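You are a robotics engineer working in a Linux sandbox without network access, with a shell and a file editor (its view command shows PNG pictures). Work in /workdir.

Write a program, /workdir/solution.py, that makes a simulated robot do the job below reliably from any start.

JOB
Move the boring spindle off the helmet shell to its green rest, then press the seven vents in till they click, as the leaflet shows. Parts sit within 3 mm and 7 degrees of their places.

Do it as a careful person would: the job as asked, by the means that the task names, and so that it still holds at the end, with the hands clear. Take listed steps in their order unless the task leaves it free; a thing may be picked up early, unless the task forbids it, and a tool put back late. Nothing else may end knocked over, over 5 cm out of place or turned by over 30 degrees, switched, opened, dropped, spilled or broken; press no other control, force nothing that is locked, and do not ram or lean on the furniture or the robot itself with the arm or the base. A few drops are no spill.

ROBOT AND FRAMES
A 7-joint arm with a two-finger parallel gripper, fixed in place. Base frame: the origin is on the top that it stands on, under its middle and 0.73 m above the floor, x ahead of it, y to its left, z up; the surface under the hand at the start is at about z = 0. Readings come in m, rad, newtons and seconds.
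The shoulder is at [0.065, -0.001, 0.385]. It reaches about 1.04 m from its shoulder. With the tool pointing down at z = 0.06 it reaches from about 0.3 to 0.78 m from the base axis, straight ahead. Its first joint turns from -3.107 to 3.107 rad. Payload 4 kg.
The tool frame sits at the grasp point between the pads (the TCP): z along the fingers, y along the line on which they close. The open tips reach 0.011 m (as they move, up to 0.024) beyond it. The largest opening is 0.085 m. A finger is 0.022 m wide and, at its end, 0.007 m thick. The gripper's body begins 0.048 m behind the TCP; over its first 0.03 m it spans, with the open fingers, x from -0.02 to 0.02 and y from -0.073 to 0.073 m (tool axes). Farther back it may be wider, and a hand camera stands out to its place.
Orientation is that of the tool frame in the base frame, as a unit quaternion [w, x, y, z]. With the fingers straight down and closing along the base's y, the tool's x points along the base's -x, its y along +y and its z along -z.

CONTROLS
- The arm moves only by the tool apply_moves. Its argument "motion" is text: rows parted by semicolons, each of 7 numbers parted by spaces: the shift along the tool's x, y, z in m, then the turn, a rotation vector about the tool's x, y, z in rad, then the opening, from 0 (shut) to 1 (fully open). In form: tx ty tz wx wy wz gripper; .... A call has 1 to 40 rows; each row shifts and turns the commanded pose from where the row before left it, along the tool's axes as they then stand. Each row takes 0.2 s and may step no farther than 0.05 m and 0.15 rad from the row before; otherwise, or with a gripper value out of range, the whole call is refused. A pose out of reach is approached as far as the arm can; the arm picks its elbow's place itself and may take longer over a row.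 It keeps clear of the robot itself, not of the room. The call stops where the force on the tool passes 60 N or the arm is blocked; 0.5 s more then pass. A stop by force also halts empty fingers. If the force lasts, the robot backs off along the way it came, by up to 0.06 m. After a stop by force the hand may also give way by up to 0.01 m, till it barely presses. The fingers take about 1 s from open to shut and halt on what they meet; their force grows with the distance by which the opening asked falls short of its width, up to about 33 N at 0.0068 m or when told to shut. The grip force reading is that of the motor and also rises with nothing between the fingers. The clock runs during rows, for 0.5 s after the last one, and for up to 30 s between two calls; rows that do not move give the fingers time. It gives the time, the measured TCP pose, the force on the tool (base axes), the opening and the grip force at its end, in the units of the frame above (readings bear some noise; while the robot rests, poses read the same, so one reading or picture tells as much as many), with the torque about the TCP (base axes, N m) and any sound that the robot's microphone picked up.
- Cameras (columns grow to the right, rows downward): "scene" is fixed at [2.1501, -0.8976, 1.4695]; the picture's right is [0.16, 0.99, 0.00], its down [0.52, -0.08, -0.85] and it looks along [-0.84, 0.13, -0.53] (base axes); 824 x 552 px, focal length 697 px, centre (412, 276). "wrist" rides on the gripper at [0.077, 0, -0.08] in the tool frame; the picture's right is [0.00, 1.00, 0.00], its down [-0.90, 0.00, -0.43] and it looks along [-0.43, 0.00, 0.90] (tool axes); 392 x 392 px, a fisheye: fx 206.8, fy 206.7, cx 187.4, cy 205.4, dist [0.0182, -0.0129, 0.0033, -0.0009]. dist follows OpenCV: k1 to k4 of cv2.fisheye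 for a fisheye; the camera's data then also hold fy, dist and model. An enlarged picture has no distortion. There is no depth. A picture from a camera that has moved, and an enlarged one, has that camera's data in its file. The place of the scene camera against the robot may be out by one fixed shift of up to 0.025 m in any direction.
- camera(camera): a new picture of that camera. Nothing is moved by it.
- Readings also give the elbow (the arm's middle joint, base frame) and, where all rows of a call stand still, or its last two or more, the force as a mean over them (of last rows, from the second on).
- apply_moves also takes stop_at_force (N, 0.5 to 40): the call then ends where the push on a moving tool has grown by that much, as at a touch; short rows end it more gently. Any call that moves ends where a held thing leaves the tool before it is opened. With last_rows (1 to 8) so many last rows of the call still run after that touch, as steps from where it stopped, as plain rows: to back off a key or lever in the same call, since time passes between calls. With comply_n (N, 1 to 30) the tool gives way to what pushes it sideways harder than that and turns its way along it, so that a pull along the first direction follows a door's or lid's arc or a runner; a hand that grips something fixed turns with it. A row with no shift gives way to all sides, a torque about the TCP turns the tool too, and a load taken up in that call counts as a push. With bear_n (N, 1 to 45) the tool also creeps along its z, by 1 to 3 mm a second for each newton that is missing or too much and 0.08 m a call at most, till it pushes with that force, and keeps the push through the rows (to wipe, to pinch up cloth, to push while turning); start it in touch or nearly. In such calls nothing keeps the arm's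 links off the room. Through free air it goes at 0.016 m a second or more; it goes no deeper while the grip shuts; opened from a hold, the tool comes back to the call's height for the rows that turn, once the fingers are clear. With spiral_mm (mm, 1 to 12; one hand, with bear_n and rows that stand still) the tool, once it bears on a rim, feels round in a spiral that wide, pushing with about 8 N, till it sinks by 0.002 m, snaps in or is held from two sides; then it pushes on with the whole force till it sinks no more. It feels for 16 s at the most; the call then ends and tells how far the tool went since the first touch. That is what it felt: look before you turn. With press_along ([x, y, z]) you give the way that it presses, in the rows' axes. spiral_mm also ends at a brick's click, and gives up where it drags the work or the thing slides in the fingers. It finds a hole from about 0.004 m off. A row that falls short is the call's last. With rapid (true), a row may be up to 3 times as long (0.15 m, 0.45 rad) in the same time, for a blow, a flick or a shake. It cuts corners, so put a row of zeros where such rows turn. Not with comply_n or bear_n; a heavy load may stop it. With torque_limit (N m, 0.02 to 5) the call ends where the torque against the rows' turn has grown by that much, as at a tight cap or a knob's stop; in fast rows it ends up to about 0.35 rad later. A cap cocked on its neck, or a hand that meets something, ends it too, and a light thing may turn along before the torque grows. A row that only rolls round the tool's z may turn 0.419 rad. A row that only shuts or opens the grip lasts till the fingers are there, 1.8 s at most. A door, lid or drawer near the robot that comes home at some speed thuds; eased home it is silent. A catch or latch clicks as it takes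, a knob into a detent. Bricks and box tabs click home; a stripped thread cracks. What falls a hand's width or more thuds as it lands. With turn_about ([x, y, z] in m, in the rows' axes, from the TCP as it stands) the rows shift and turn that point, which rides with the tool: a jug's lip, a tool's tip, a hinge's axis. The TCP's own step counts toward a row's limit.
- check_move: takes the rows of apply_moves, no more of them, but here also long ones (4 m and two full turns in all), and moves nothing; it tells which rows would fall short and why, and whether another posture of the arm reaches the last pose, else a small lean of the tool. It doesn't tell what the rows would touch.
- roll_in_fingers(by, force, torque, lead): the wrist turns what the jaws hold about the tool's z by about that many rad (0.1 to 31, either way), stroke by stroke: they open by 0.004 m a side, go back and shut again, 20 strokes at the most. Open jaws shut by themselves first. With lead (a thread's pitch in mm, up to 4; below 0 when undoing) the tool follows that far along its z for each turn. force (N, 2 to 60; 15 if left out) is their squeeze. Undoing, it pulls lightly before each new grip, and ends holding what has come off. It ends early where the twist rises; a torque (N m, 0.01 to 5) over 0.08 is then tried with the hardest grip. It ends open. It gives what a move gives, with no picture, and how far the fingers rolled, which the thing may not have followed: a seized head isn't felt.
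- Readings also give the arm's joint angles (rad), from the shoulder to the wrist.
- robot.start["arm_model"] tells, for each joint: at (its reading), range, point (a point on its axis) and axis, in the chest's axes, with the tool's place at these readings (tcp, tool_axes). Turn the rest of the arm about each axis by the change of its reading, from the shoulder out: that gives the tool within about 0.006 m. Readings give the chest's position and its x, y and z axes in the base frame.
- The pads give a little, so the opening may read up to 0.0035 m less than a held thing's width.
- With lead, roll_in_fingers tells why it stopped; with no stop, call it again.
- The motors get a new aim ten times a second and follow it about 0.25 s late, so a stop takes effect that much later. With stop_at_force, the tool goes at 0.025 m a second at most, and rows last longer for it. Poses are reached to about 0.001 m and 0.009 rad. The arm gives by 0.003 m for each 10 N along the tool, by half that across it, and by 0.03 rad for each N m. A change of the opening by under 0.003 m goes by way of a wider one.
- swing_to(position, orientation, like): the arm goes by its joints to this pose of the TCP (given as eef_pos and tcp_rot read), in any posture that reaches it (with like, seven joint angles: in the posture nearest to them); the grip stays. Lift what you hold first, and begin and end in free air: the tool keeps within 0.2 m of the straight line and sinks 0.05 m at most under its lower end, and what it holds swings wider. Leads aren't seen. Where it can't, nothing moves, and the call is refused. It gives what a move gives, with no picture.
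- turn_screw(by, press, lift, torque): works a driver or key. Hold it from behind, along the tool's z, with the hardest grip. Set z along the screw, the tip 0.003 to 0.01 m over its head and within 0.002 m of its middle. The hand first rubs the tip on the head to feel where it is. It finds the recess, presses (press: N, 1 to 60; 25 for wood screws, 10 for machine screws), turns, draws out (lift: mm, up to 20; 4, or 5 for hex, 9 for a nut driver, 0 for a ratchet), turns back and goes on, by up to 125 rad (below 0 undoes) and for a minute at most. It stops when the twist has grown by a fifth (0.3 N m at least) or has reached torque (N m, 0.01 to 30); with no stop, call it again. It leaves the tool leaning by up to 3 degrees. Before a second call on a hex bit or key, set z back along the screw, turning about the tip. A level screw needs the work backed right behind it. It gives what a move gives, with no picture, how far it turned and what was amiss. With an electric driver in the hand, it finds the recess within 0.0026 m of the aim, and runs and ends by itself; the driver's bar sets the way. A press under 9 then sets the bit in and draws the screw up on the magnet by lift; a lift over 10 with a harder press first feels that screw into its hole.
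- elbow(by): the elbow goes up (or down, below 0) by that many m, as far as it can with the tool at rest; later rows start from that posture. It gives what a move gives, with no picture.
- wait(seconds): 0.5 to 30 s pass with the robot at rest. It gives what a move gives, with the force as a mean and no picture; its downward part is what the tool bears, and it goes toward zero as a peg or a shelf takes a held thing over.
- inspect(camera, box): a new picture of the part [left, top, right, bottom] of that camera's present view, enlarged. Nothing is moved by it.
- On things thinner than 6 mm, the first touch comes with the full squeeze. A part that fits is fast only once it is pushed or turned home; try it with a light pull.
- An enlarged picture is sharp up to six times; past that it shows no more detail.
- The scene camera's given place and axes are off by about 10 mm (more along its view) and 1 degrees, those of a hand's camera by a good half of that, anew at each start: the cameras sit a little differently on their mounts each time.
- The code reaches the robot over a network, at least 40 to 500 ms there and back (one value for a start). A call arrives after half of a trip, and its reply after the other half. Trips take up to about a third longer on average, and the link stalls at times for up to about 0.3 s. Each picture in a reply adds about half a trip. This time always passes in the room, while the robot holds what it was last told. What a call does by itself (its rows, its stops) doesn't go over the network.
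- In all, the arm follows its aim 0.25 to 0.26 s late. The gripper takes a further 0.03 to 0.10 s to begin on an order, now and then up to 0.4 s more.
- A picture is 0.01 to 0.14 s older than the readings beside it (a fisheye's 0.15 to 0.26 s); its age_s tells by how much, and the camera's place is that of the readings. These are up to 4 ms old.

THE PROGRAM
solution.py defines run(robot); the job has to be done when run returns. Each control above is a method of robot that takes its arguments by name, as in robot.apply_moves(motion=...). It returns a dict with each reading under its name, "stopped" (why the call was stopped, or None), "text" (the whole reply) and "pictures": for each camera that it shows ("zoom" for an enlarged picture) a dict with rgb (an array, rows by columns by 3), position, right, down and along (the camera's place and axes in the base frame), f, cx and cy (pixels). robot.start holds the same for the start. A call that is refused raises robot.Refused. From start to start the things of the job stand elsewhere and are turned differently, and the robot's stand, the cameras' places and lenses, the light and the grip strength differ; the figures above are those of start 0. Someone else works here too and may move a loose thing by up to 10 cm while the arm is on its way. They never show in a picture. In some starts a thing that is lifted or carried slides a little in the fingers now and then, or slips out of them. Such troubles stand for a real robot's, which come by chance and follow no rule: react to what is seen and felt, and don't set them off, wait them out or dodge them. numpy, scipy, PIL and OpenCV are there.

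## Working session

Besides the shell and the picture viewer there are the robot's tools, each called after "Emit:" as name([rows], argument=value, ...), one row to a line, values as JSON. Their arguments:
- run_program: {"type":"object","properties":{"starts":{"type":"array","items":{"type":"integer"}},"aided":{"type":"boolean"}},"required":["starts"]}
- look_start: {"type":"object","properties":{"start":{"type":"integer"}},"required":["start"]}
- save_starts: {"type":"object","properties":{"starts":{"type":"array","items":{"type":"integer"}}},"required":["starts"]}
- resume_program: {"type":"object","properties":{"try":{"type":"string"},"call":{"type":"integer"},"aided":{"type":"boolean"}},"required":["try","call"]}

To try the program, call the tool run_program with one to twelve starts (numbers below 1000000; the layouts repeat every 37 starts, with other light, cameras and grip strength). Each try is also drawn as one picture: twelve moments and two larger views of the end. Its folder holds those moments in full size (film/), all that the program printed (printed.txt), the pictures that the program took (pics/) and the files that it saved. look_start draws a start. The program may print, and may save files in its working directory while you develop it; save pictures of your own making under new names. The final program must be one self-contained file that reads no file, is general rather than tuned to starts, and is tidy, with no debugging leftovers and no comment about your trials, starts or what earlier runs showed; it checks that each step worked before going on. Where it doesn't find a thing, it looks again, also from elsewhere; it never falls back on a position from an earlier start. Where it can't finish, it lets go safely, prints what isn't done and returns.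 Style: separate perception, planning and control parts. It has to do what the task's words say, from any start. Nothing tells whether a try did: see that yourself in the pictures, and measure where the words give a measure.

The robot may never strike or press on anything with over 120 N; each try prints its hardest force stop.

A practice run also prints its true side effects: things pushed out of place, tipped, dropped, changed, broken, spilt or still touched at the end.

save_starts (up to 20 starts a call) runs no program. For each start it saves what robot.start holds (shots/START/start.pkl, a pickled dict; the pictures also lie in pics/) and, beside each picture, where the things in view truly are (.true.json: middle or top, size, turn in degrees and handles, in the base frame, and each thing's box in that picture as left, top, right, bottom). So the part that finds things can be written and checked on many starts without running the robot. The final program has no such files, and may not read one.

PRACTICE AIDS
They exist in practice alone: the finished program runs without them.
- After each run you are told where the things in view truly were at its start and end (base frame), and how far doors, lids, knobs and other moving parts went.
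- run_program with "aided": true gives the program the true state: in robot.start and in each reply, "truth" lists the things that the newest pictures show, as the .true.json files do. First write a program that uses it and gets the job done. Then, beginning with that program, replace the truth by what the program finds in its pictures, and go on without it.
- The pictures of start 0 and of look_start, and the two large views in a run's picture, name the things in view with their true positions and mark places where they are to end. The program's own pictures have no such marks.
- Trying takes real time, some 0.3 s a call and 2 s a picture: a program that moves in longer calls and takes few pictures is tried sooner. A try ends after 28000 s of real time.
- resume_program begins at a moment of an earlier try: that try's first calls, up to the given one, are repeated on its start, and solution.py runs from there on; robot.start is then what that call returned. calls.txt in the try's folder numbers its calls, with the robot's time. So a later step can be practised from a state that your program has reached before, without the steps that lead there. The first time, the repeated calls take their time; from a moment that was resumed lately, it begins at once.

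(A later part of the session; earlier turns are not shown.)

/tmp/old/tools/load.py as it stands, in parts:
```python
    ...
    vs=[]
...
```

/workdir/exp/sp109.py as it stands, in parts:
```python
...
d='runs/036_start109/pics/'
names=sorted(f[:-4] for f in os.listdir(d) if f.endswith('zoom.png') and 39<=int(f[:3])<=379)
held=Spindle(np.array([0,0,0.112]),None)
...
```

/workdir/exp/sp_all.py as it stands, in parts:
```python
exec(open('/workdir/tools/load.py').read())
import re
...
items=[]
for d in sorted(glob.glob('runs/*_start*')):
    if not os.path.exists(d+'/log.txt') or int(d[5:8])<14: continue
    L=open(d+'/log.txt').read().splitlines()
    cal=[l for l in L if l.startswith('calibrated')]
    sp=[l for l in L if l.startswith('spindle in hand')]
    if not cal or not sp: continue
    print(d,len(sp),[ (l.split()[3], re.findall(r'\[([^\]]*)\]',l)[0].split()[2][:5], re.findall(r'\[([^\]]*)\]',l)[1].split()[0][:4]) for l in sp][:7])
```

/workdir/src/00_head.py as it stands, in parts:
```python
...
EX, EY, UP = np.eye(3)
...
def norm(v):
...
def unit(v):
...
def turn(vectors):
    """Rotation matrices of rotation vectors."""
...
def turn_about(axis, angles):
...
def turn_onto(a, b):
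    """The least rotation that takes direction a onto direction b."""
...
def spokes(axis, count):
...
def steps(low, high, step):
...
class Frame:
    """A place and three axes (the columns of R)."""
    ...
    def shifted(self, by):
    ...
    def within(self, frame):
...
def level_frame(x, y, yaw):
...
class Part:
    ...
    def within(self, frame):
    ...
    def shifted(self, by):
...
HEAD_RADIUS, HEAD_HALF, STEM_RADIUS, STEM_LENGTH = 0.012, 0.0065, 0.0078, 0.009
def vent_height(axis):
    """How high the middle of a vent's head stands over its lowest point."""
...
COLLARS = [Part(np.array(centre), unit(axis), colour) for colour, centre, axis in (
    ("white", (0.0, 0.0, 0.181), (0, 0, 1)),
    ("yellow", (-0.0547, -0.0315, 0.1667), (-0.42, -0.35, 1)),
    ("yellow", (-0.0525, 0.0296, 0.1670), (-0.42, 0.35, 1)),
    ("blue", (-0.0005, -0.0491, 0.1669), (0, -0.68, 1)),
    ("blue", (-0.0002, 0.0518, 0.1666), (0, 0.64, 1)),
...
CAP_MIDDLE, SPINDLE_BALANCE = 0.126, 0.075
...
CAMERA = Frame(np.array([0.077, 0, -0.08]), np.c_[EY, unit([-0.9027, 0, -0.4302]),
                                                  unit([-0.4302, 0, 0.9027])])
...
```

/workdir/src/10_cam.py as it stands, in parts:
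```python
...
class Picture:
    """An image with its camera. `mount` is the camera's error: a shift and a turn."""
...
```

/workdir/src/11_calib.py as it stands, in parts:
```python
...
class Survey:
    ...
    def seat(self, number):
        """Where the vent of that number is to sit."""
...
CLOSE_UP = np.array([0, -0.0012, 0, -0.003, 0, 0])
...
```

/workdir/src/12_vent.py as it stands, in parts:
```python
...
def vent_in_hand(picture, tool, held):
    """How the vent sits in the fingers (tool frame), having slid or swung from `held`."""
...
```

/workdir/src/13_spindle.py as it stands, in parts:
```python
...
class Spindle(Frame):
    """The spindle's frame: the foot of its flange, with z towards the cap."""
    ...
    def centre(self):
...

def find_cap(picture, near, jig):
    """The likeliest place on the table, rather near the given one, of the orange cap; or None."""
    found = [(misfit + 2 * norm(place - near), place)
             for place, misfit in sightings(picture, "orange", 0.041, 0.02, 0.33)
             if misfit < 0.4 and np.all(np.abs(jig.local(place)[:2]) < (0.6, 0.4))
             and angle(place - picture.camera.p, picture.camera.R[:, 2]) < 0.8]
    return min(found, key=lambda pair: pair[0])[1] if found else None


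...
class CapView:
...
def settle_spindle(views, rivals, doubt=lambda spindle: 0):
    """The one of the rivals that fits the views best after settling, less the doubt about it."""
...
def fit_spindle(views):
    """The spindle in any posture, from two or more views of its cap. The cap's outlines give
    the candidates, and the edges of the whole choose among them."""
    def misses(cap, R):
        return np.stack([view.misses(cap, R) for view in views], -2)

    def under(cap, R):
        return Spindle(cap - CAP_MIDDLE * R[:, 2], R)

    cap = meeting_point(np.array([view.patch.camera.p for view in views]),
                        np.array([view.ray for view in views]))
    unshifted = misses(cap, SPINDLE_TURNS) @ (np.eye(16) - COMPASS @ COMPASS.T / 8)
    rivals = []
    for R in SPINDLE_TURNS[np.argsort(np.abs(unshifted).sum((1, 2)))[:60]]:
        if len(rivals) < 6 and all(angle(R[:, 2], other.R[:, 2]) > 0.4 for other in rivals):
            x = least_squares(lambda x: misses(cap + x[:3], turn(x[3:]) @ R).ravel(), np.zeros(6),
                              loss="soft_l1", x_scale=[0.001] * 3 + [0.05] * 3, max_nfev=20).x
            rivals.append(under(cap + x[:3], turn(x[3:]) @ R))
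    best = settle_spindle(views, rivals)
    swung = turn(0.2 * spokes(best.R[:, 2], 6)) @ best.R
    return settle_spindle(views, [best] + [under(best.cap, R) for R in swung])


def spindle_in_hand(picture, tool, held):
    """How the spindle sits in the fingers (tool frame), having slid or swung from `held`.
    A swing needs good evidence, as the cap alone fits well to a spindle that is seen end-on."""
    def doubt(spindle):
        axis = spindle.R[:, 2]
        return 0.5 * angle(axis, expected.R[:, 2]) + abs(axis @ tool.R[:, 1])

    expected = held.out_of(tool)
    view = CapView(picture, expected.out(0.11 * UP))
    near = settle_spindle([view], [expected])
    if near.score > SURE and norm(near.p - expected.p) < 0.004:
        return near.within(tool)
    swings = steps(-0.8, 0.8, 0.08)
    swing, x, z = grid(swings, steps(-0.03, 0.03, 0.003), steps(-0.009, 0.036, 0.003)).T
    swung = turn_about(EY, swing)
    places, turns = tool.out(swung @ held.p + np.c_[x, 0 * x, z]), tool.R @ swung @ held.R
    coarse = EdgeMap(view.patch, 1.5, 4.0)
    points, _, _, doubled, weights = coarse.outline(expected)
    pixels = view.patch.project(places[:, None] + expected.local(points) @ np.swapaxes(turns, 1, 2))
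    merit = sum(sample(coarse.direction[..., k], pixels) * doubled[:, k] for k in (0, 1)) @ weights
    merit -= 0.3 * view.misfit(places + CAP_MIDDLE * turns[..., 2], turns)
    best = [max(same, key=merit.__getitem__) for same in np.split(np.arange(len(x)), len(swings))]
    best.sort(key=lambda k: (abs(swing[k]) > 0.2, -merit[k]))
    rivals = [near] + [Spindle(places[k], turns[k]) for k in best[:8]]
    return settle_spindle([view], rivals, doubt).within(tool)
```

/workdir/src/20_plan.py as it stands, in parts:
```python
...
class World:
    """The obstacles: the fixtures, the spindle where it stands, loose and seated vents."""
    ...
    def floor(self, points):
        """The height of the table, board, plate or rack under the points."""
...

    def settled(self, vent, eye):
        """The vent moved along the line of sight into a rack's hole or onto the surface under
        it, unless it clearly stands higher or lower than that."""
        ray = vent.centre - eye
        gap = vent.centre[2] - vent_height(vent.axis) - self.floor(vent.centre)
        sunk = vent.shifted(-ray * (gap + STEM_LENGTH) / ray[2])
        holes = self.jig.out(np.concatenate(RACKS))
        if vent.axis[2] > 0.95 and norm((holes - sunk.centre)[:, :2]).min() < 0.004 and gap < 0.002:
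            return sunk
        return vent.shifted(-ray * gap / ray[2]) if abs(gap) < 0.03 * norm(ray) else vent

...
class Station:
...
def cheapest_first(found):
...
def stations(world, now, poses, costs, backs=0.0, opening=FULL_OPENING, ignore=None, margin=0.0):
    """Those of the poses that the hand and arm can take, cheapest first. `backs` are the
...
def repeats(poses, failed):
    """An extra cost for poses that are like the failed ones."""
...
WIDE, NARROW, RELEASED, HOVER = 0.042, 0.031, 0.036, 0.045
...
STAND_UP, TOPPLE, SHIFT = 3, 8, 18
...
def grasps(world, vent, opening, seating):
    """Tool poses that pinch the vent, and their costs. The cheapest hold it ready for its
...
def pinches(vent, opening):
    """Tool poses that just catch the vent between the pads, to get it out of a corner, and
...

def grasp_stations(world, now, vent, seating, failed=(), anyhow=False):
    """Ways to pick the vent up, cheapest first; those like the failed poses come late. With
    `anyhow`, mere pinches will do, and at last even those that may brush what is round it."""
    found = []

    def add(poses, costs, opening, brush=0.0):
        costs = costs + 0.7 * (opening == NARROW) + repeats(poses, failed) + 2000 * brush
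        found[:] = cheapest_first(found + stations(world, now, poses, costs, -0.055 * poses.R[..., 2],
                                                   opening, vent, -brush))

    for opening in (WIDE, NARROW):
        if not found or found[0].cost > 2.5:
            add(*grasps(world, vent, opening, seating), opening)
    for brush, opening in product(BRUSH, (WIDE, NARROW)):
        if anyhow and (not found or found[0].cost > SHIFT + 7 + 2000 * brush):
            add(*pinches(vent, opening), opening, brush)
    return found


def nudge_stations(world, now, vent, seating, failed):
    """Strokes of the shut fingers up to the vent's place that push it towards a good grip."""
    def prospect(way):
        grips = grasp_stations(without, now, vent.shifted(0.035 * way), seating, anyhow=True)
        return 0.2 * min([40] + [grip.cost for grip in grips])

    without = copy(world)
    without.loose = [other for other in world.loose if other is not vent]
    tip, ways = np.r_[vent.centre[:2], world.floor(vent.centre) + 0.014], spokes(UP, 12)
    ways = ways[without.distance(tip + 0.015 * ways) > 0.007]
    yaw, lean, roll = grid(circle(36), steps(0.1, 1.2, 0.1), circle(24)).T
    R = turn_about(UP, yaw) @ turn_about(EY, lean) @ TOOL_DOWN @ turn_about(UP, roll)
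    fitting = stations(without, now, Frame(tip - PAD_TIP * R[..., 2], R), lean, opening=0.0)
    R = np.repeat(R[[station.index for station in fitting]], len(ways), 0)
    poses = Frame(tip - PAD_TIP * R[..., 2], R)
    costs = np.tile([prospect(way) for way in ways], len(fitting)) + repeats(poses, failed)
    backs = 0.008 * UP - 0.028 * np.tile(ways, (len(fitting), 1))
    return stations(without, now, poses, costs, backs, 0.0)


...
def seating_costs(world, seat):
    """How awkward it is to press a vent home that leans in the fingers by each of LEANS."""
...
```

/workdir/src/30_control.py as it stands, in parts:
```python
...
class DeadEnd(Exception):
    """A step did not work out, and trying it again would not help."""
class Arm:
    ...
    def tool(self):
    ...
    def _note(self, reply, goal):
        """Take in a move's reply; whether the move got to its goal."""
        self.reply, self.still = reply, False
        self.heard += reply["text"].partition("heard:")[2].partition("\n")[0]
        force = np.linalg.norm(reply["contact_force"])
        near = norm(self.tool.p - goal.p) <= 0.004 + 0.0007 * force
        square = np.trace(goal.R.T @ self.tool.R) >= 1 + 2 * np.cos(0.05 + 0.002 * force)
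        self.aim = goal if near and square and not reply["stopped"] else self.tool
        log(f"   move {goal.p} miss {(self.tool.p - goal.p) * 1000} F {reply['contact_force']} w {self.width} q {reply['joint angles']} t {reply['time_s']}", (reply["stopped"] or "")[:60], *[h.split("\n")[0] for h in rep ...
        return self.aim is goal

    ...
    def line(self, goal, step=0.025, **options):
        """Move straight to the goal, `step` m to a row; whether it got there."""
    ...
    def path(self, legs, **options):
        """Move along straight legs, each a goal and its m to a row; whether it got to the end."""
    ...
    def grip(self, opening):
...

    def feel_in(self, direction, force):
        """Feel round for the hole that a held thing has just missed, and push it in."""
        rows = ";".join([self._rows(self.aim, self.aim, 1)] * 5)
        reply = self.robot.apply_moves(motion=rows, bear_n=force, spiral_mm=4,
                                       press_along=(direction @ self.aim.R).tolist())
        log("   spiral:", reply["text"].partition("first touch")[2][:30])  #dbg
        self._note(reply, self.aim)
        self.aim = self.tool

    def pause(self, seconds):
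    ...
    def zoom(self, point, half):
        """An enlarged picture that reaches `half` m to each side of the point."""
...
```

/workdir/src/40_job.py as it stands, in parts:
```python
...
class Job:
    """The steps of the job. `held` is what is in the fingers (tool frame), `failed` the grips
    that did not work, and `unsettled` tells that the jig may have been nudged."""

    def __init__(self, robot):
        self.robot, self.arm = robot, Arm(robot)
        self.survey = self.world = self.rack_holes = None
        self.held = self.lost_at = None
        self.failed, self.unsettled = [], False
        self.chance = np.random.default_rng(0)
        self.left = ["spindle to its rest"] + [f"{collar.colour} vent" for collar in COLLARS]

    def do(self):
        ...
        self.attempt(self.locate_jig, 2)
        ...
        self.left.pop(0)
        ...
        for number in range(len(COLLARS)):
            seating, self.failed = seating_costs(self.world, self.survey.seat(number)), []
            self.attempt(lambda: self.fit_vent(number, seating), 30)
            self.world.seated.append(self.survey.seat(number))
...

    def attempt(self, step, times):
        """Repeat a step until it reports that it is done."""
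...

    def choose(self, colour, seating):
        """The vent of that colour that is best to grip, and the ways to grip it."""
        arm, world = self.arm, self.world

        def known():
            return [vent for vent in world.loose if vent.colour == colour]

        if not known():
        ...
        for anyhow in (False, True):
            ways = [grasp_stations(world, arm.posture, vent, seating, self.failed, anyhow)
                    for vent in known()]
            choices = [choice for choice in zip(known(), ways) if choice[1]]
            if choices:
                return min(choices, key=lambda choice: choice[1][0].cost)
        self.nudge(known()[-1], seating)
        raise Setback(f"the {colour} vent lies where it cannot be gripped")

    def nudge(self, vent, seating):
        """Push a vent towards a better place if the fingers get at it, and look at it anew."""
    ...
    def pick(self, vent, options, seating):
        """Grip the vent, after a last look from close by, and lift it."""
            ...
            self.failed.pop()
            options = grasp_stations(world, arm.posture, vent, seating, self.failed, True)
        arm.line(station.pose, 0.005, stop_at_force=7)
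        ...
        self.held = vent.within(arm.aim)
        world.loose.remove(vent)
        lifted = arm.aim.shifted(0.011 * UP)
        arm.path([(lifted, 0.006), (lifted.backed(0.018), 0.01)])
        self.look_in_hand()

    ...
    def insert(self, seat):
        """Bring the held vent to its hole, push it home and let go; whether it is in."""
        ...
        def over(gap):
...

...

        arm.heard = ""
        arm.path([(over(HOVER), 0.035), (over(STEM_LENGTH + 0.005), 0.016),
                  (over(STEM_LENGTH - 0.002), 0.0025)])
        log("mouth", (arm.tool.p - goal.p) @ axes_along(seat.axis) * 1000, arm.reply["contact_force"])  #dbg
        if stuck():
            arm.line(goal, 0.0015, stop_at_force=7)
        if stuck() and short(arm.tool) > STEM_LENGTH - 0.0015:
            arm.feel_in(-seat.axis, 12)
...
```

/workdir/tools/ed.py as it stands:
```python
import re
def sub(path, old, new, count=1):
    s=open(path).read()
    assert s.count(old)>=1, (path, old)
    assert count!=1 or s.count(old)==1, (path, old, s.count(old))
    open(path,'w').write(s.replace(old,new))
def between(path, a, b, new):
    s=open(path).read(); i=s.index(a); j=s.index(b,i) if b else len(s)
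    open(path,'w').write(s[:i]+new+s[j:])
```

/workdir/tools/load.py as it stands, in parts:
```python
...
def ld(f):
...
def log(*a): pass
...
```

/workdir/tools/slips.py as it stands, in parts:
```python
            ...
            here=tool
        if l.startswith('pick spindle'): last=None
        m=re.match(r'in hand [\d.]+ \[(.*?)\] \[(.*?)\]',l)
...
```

```bash
cd /workdir && cat > exp/sp_set.py <<'EOF'
exec(open('/workdir/tools/load.py').read())
import re
arr=lambda s: np.array(s.replace(',',' ').split(),float)
def tool_of(p):
    R=p.given.R@CAMERA.R.T
    return Frame(p.given.p-R@CAMERA.p,R)
out=[]
for d in sorted(glob.glob('runs/*_start*')):
    if not os.path.exists(d+'/log.txt') or not os.path.exists(d+'/pics') or int(d[5:8])<18: continue
    L=open(d+'/log.txt').read().splitlines()
    cal=[l for l in L if l.startswith('calibrated')]
    sp=[l for l in L if l.startswith('spindle in hand')]
    if len(cal)!=1 or not 4<=len(sp)<=5 or sum(l.startswith('pick spindle') for l in L)!=1: continue
    g=re.findall(r'\[([^\]]*)\]',cal[0]); p0=arr(g[0]); mount=arr(g[1])+CLOSE_UP
    jig=level_frame(p0[0],p0[1],np.radians(float(cal[0].split(']')[1].split()[0])))
    names=sorted((f[:-4] for f in os.listdir(d+'/pics') if f.endswith('zoom.png')),key=lambda n:int(n.split('_')[0]))
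    for i,n in enumerate(names[:25]):
        j=json.load(open(f'{d}/pics/{n}.json')); j['rgb']=np.zeros((2,2,3)); t=tool_of(Picture(j))
        if norm((t.p-p0)[:2])<0.004 and abs(t.p[2]-0.363)<0.003: break
    else: continue
    held=Spindle(jig.out(COLLARS[0].centre),jig.R).within(t.shifted(-0.07*UP))
    for n,l in zip(names[i+1:],sp):
        g=re.findall(r'\[([^\]]*)\]',l); p=arr(g[0])/1000; s=np.sin(np.radians(arr(g[1])))
        z=np.r_[s,-np.sqrt(1-s@s)]
        out.append((f'{d}/pics/{n}',mount,p,turn_onto(held.R[:,2],z)@held.R,float(l.split()[3])))
mount=np.array([-0.0006,0.0052,-0.0163,0.006,-0.0024,0.002])+CLOSE_UP
R0=[o for o in out if '037_start109' in o[0]][1][3]
for n in (39,43,48,52,55,59,63,67,70,74,77,81,85,88,92,95,99,102):
    out.append((f'runs/036_start109/pics/{n:03d}_zoom',mount,np.array([0.0013,0.0007,0.1316]),turn_onto(R0[:,2],unit([-0.013,-0.005,-1]))@R0,0.69))
pickle.dump(out,open('exp/sp_set.pkl','wb')); print(len(out))
EOF
python exp/sp_set.py
cat > exp/sp_test.py <<'EOF'
exec(open('/workdir/tools/load.py').read())
def tool_of(p):
    R=p.given.R@CAMERA.R.T
    return Frame(p.given.p-R@CAMERA.p,R)
S=pickle.load(open('exp/sp_set.pkl','rb')); part,parts=int(sys.argv[1]),int(sys.argv[2])
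rows=[]
for f,mount,p,R,sc in S[part::parts]:
    pic=Picture(ld(f),mount); t=tool_of(pic); ref=Spindle(p,R); res=[]; t0=time.process_time()
    for a in (0,0.1,-0.1):
        Rw=turn(EY*a)@R; start=Spindle(ref.cap-CAP_MIDDLE*Rw[:,2],Rw)
        seen=spindle_in_hand(pic,t,start)
        res.append((norm((seen.p-ref.p)[:2])*1000,seen.score))
    rows.append((f,sc,res,(time.process_time()-t0)/3))
pickle.dump(rows,open(f'exp/sp_res_{sys.argv[3]}_{part}.pkl','wb'))
EOF
cat > exp/sp_sum.py <<'EOF'
import pickle,sys,glob,numpy as np
rows=sorted(r for f in glob.glob(f'exp/sp_res_{sys.argv[1]}_*.pkl') for r in pickle.load(open(f,'rb')))
E=np.array([[e for e,s in r[2]] for r in rows]); seen=set(); first=[]
for r in rows:
    k=r[0].split('/')[1]; first.append(k not in seen or '036_start109/pics/043' in r[0]); seen.add(k)
first=np.array(first)
for name,m in (('over shell',first),('over rest',~first)):
    print(name,m.sum(),'median',np.median(E[m],0).round(1),'>3mm',(E[m]>3).sum(0),'>6mm',(E[m]>6).sum(0))
print('cpu',np.mean([r[3] for r in rows]))
for r,f in zip(rows,first):
    if max(e for e,s in r[2])>4 and len(sys.argv)>2: print(r[0][5:],'S' if f else ' ',r[1],[(round(e,1),round(s,2)) for e,s in r[2]])
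EOF
export OMP_NUM_THREADS=1 OPENBLAS_NUM_THREADS=1; (timeout 550 python exp/sp_test.py 0 2 old &  timeout 550 python exp/sp_test.py 1 2 old; wait); python exp/sp_sum.py old
```

```text
342Traceback (most recent call last):
  File "/workdir/exp/sp_sum.py", line 7, in <module>
    for name,m in (('over shell',first),('over rest',~first)):
                                                     ^^^^^^
TypeError: ufunc 'invert' not supported for the input types, and the inputs could not be safely coerced to any supported types according to the casting rule ''safe''
```

```bash
cd /workdir && ls -la exp/ && pgrep -af python; md5sum solution.py final_029.py; diff -r src src_bak_037
```

```text
total 136
drwxr-xr-x  2 agent agent  4096 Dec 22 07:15 .
drwxr-xr-x 18 agent agent  4096 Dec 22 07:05 ..
-rw-r--r--  1 agent agent  5075 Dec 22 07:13 cov_a.txt
-rw-r--r--  1 agent agent  5508 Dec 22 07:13 cov_g.txt
-rw-r--r--  1 agent agent  2373 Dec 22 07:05 cover.py
-rw-r--r--  1 agent agent  3749 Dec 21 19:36 drops.py
-rw-r--r--  1 agent agent   525 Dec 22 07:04 leaf.py
-rw-r--r--  1 agent agent   247 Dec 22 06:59 seat_probe.py
-rw-r--r--  1 agent agent   908 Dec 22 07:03 sp109.py
-rw-r--r--  1 agent agent   603 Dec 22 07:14 sp_all.py
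-rw-r--r--  1 agent agent 77135 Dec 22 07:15 sp_set.pkl
-rw-r--r--  1 agent agent  1852 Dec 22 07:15 sp_set.py
-rw-r--r--  1 agent agent   718 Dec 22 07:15 sp_sum.py
-rw-r--r--  1 agent agent   683 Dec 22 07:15 sp_test.py
b2dafa27e2c1d6e8951d8003e7bfce5a  solution.py
8c3595096e8df2be75f2f3b2ee003ad1  final_029.py
diff -r src/20_plan.py src_bak_037/20_plan.py
502d501
< BRUSH = (0, 0.002, 0.004)
572,573c571
<     """Ways to pick the vent up, cheapest first; those like the failed poses come late. With
<     `anyhow`, mere pinches will do, and at last even those that may brush what is round it."""
---
>     """Ways to pick the vent up, cheapest first; those like the failed poses come late."""
576,579c574,577
<     def add(poses, costs, opening, brush=0.0):
<         costs = costs + 0.7 * (opening == NARROW) + repeats(poses, failed) + 2000 * brush
<         found[:] = cheapest_first(found + stations(world, now, poses, costs, -0.055 * poses.R[..., 2],
<                                                    opening, vent, -brush))
---
>     def add(poses, costs, opening):
>         costs = costs + 0.7 * (opening == NARROW) + repeats(poses, failed)
>         backs = -0.055 * poses.R[..., 2]
>         found[:] = cheapest_first(found + stations(world, now, poses, costs, backs, opening, vent))
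584,586c582,584
<     for brush, opening in product(BRUSH, (WIDE, NARROW)):
<         if anyhow and (not found or found[0].cost > SHIFT + 7 + 2000 * brush):
<             add(*pinches(vent, opening), opening, brush)
---
>     for opening in (WIDE, NARROW):
>         if anyhow and (not found or found[0].cost > SHIFT + 7):
>             add(*pinches(vent, opening), opening)
```

```bash
cd /workdir && cp final_029.py solution.py && python - <<'EOF'
import re
s=open('exp/sp_test.py').read()
s=s.replace("for f,mount,p,R,sc in S[part::parts]:","S=S[:-18][::5]+S[-18:][::2]\nfor f,mount,p,R,sc in S[part::parts]:")
s=s.replace("pickle.dump(rows,","    pickle.dump(rows,")
open('exp/sp_test.py','w').write(s)
s=open('exp/sp_sum.py').read()
s=s.replace("""    k=r[0].split('/')[1]; first.append(k not in seen or '036_start109/pics/043' in r[0]); seen.add(k)""","""    import json; first.append(json.load(open(r[0]+'.json'))['position'][2]>0.4 and r[1]<0.69 or '036_start109/pics/039' in r[0])""")
open('exp/sp_sum.py','w').write(s)
EOF
export OMP_NUM_THREADS=1 OPENBLAS_NUM_THREADS=1; nohup python exp/sp_test.py 0 2 old > exp/o0.txt 2>&1 & 
cd /workdir; export OMP_NUM_THREADS=1 OPENBLAS_NUM_THREADS=1; nohup python exp/sp_test.py 1 2 old > exp/o1.txt 2>&1 &
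sleep 2; echo started
```

```text
started
```

Emit:
run_program(starts=[120])

```text
start 120: the program ran to its end; ended at 474 s after 270 calls; force stops 0; side effects: none; picture: runs/038_start120/film.png
truly, at the start (base frame, m): boring spindle middle [0.453, 0.01, 0.242], turned -45.0 degrees; red vent middle [0.163, 0.141, 0.021], turned -33.0 degrees; blue vent middle [0.372, -0.19, 0.011], turned 35.0 degrees; yellow vent middle [0.182, 0.075, 0.021], turned 122.0 degrees; yellow vent middle [0.548, -0.343, 0.011], turned 84.0 degrees; blue vent middle [0.53, 0.199, 0.011], turned -145.0 degrees; red vent middle [0.598, -0.327, 0.021], turned 41.0 degrees; white vent middle [0.282, 0.24, 0.021], turned -110.0 degrees
truly, at the end (base frame, m): boring spindle middle [0.649, -0.065, 0.206], turned -44.0 degrees; red vent middle [0.513, -0.006, 0.169], turned 169.0 degrees; blue vent middle [0.49, 0.048, 0.168], turned 52.0 degrees; yellow vent middle [0.436, 0.07, 0.168], turned 30.0 degrees; yellow vent middle [0.39, 0.027, 0.168], turned -145.0 degrees; blue vent middle [0.416, -0.025, 0.169], turned -89.0 degrees; red vent middle [0.467, -0.046, 0.168], turned 32.0 degrees; white vent middle [0.453, 0.01, 0.183], turned 176.0 degrees; helmet shell jig middle [0.478, -0.014, 0.095], turned -45.0 degrees; shell vent kit board middle [0.462, -0.005, 0.011], turned -45.0 degrees
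Done: the spindle is on its rest and the seven vents have clicked in.
```

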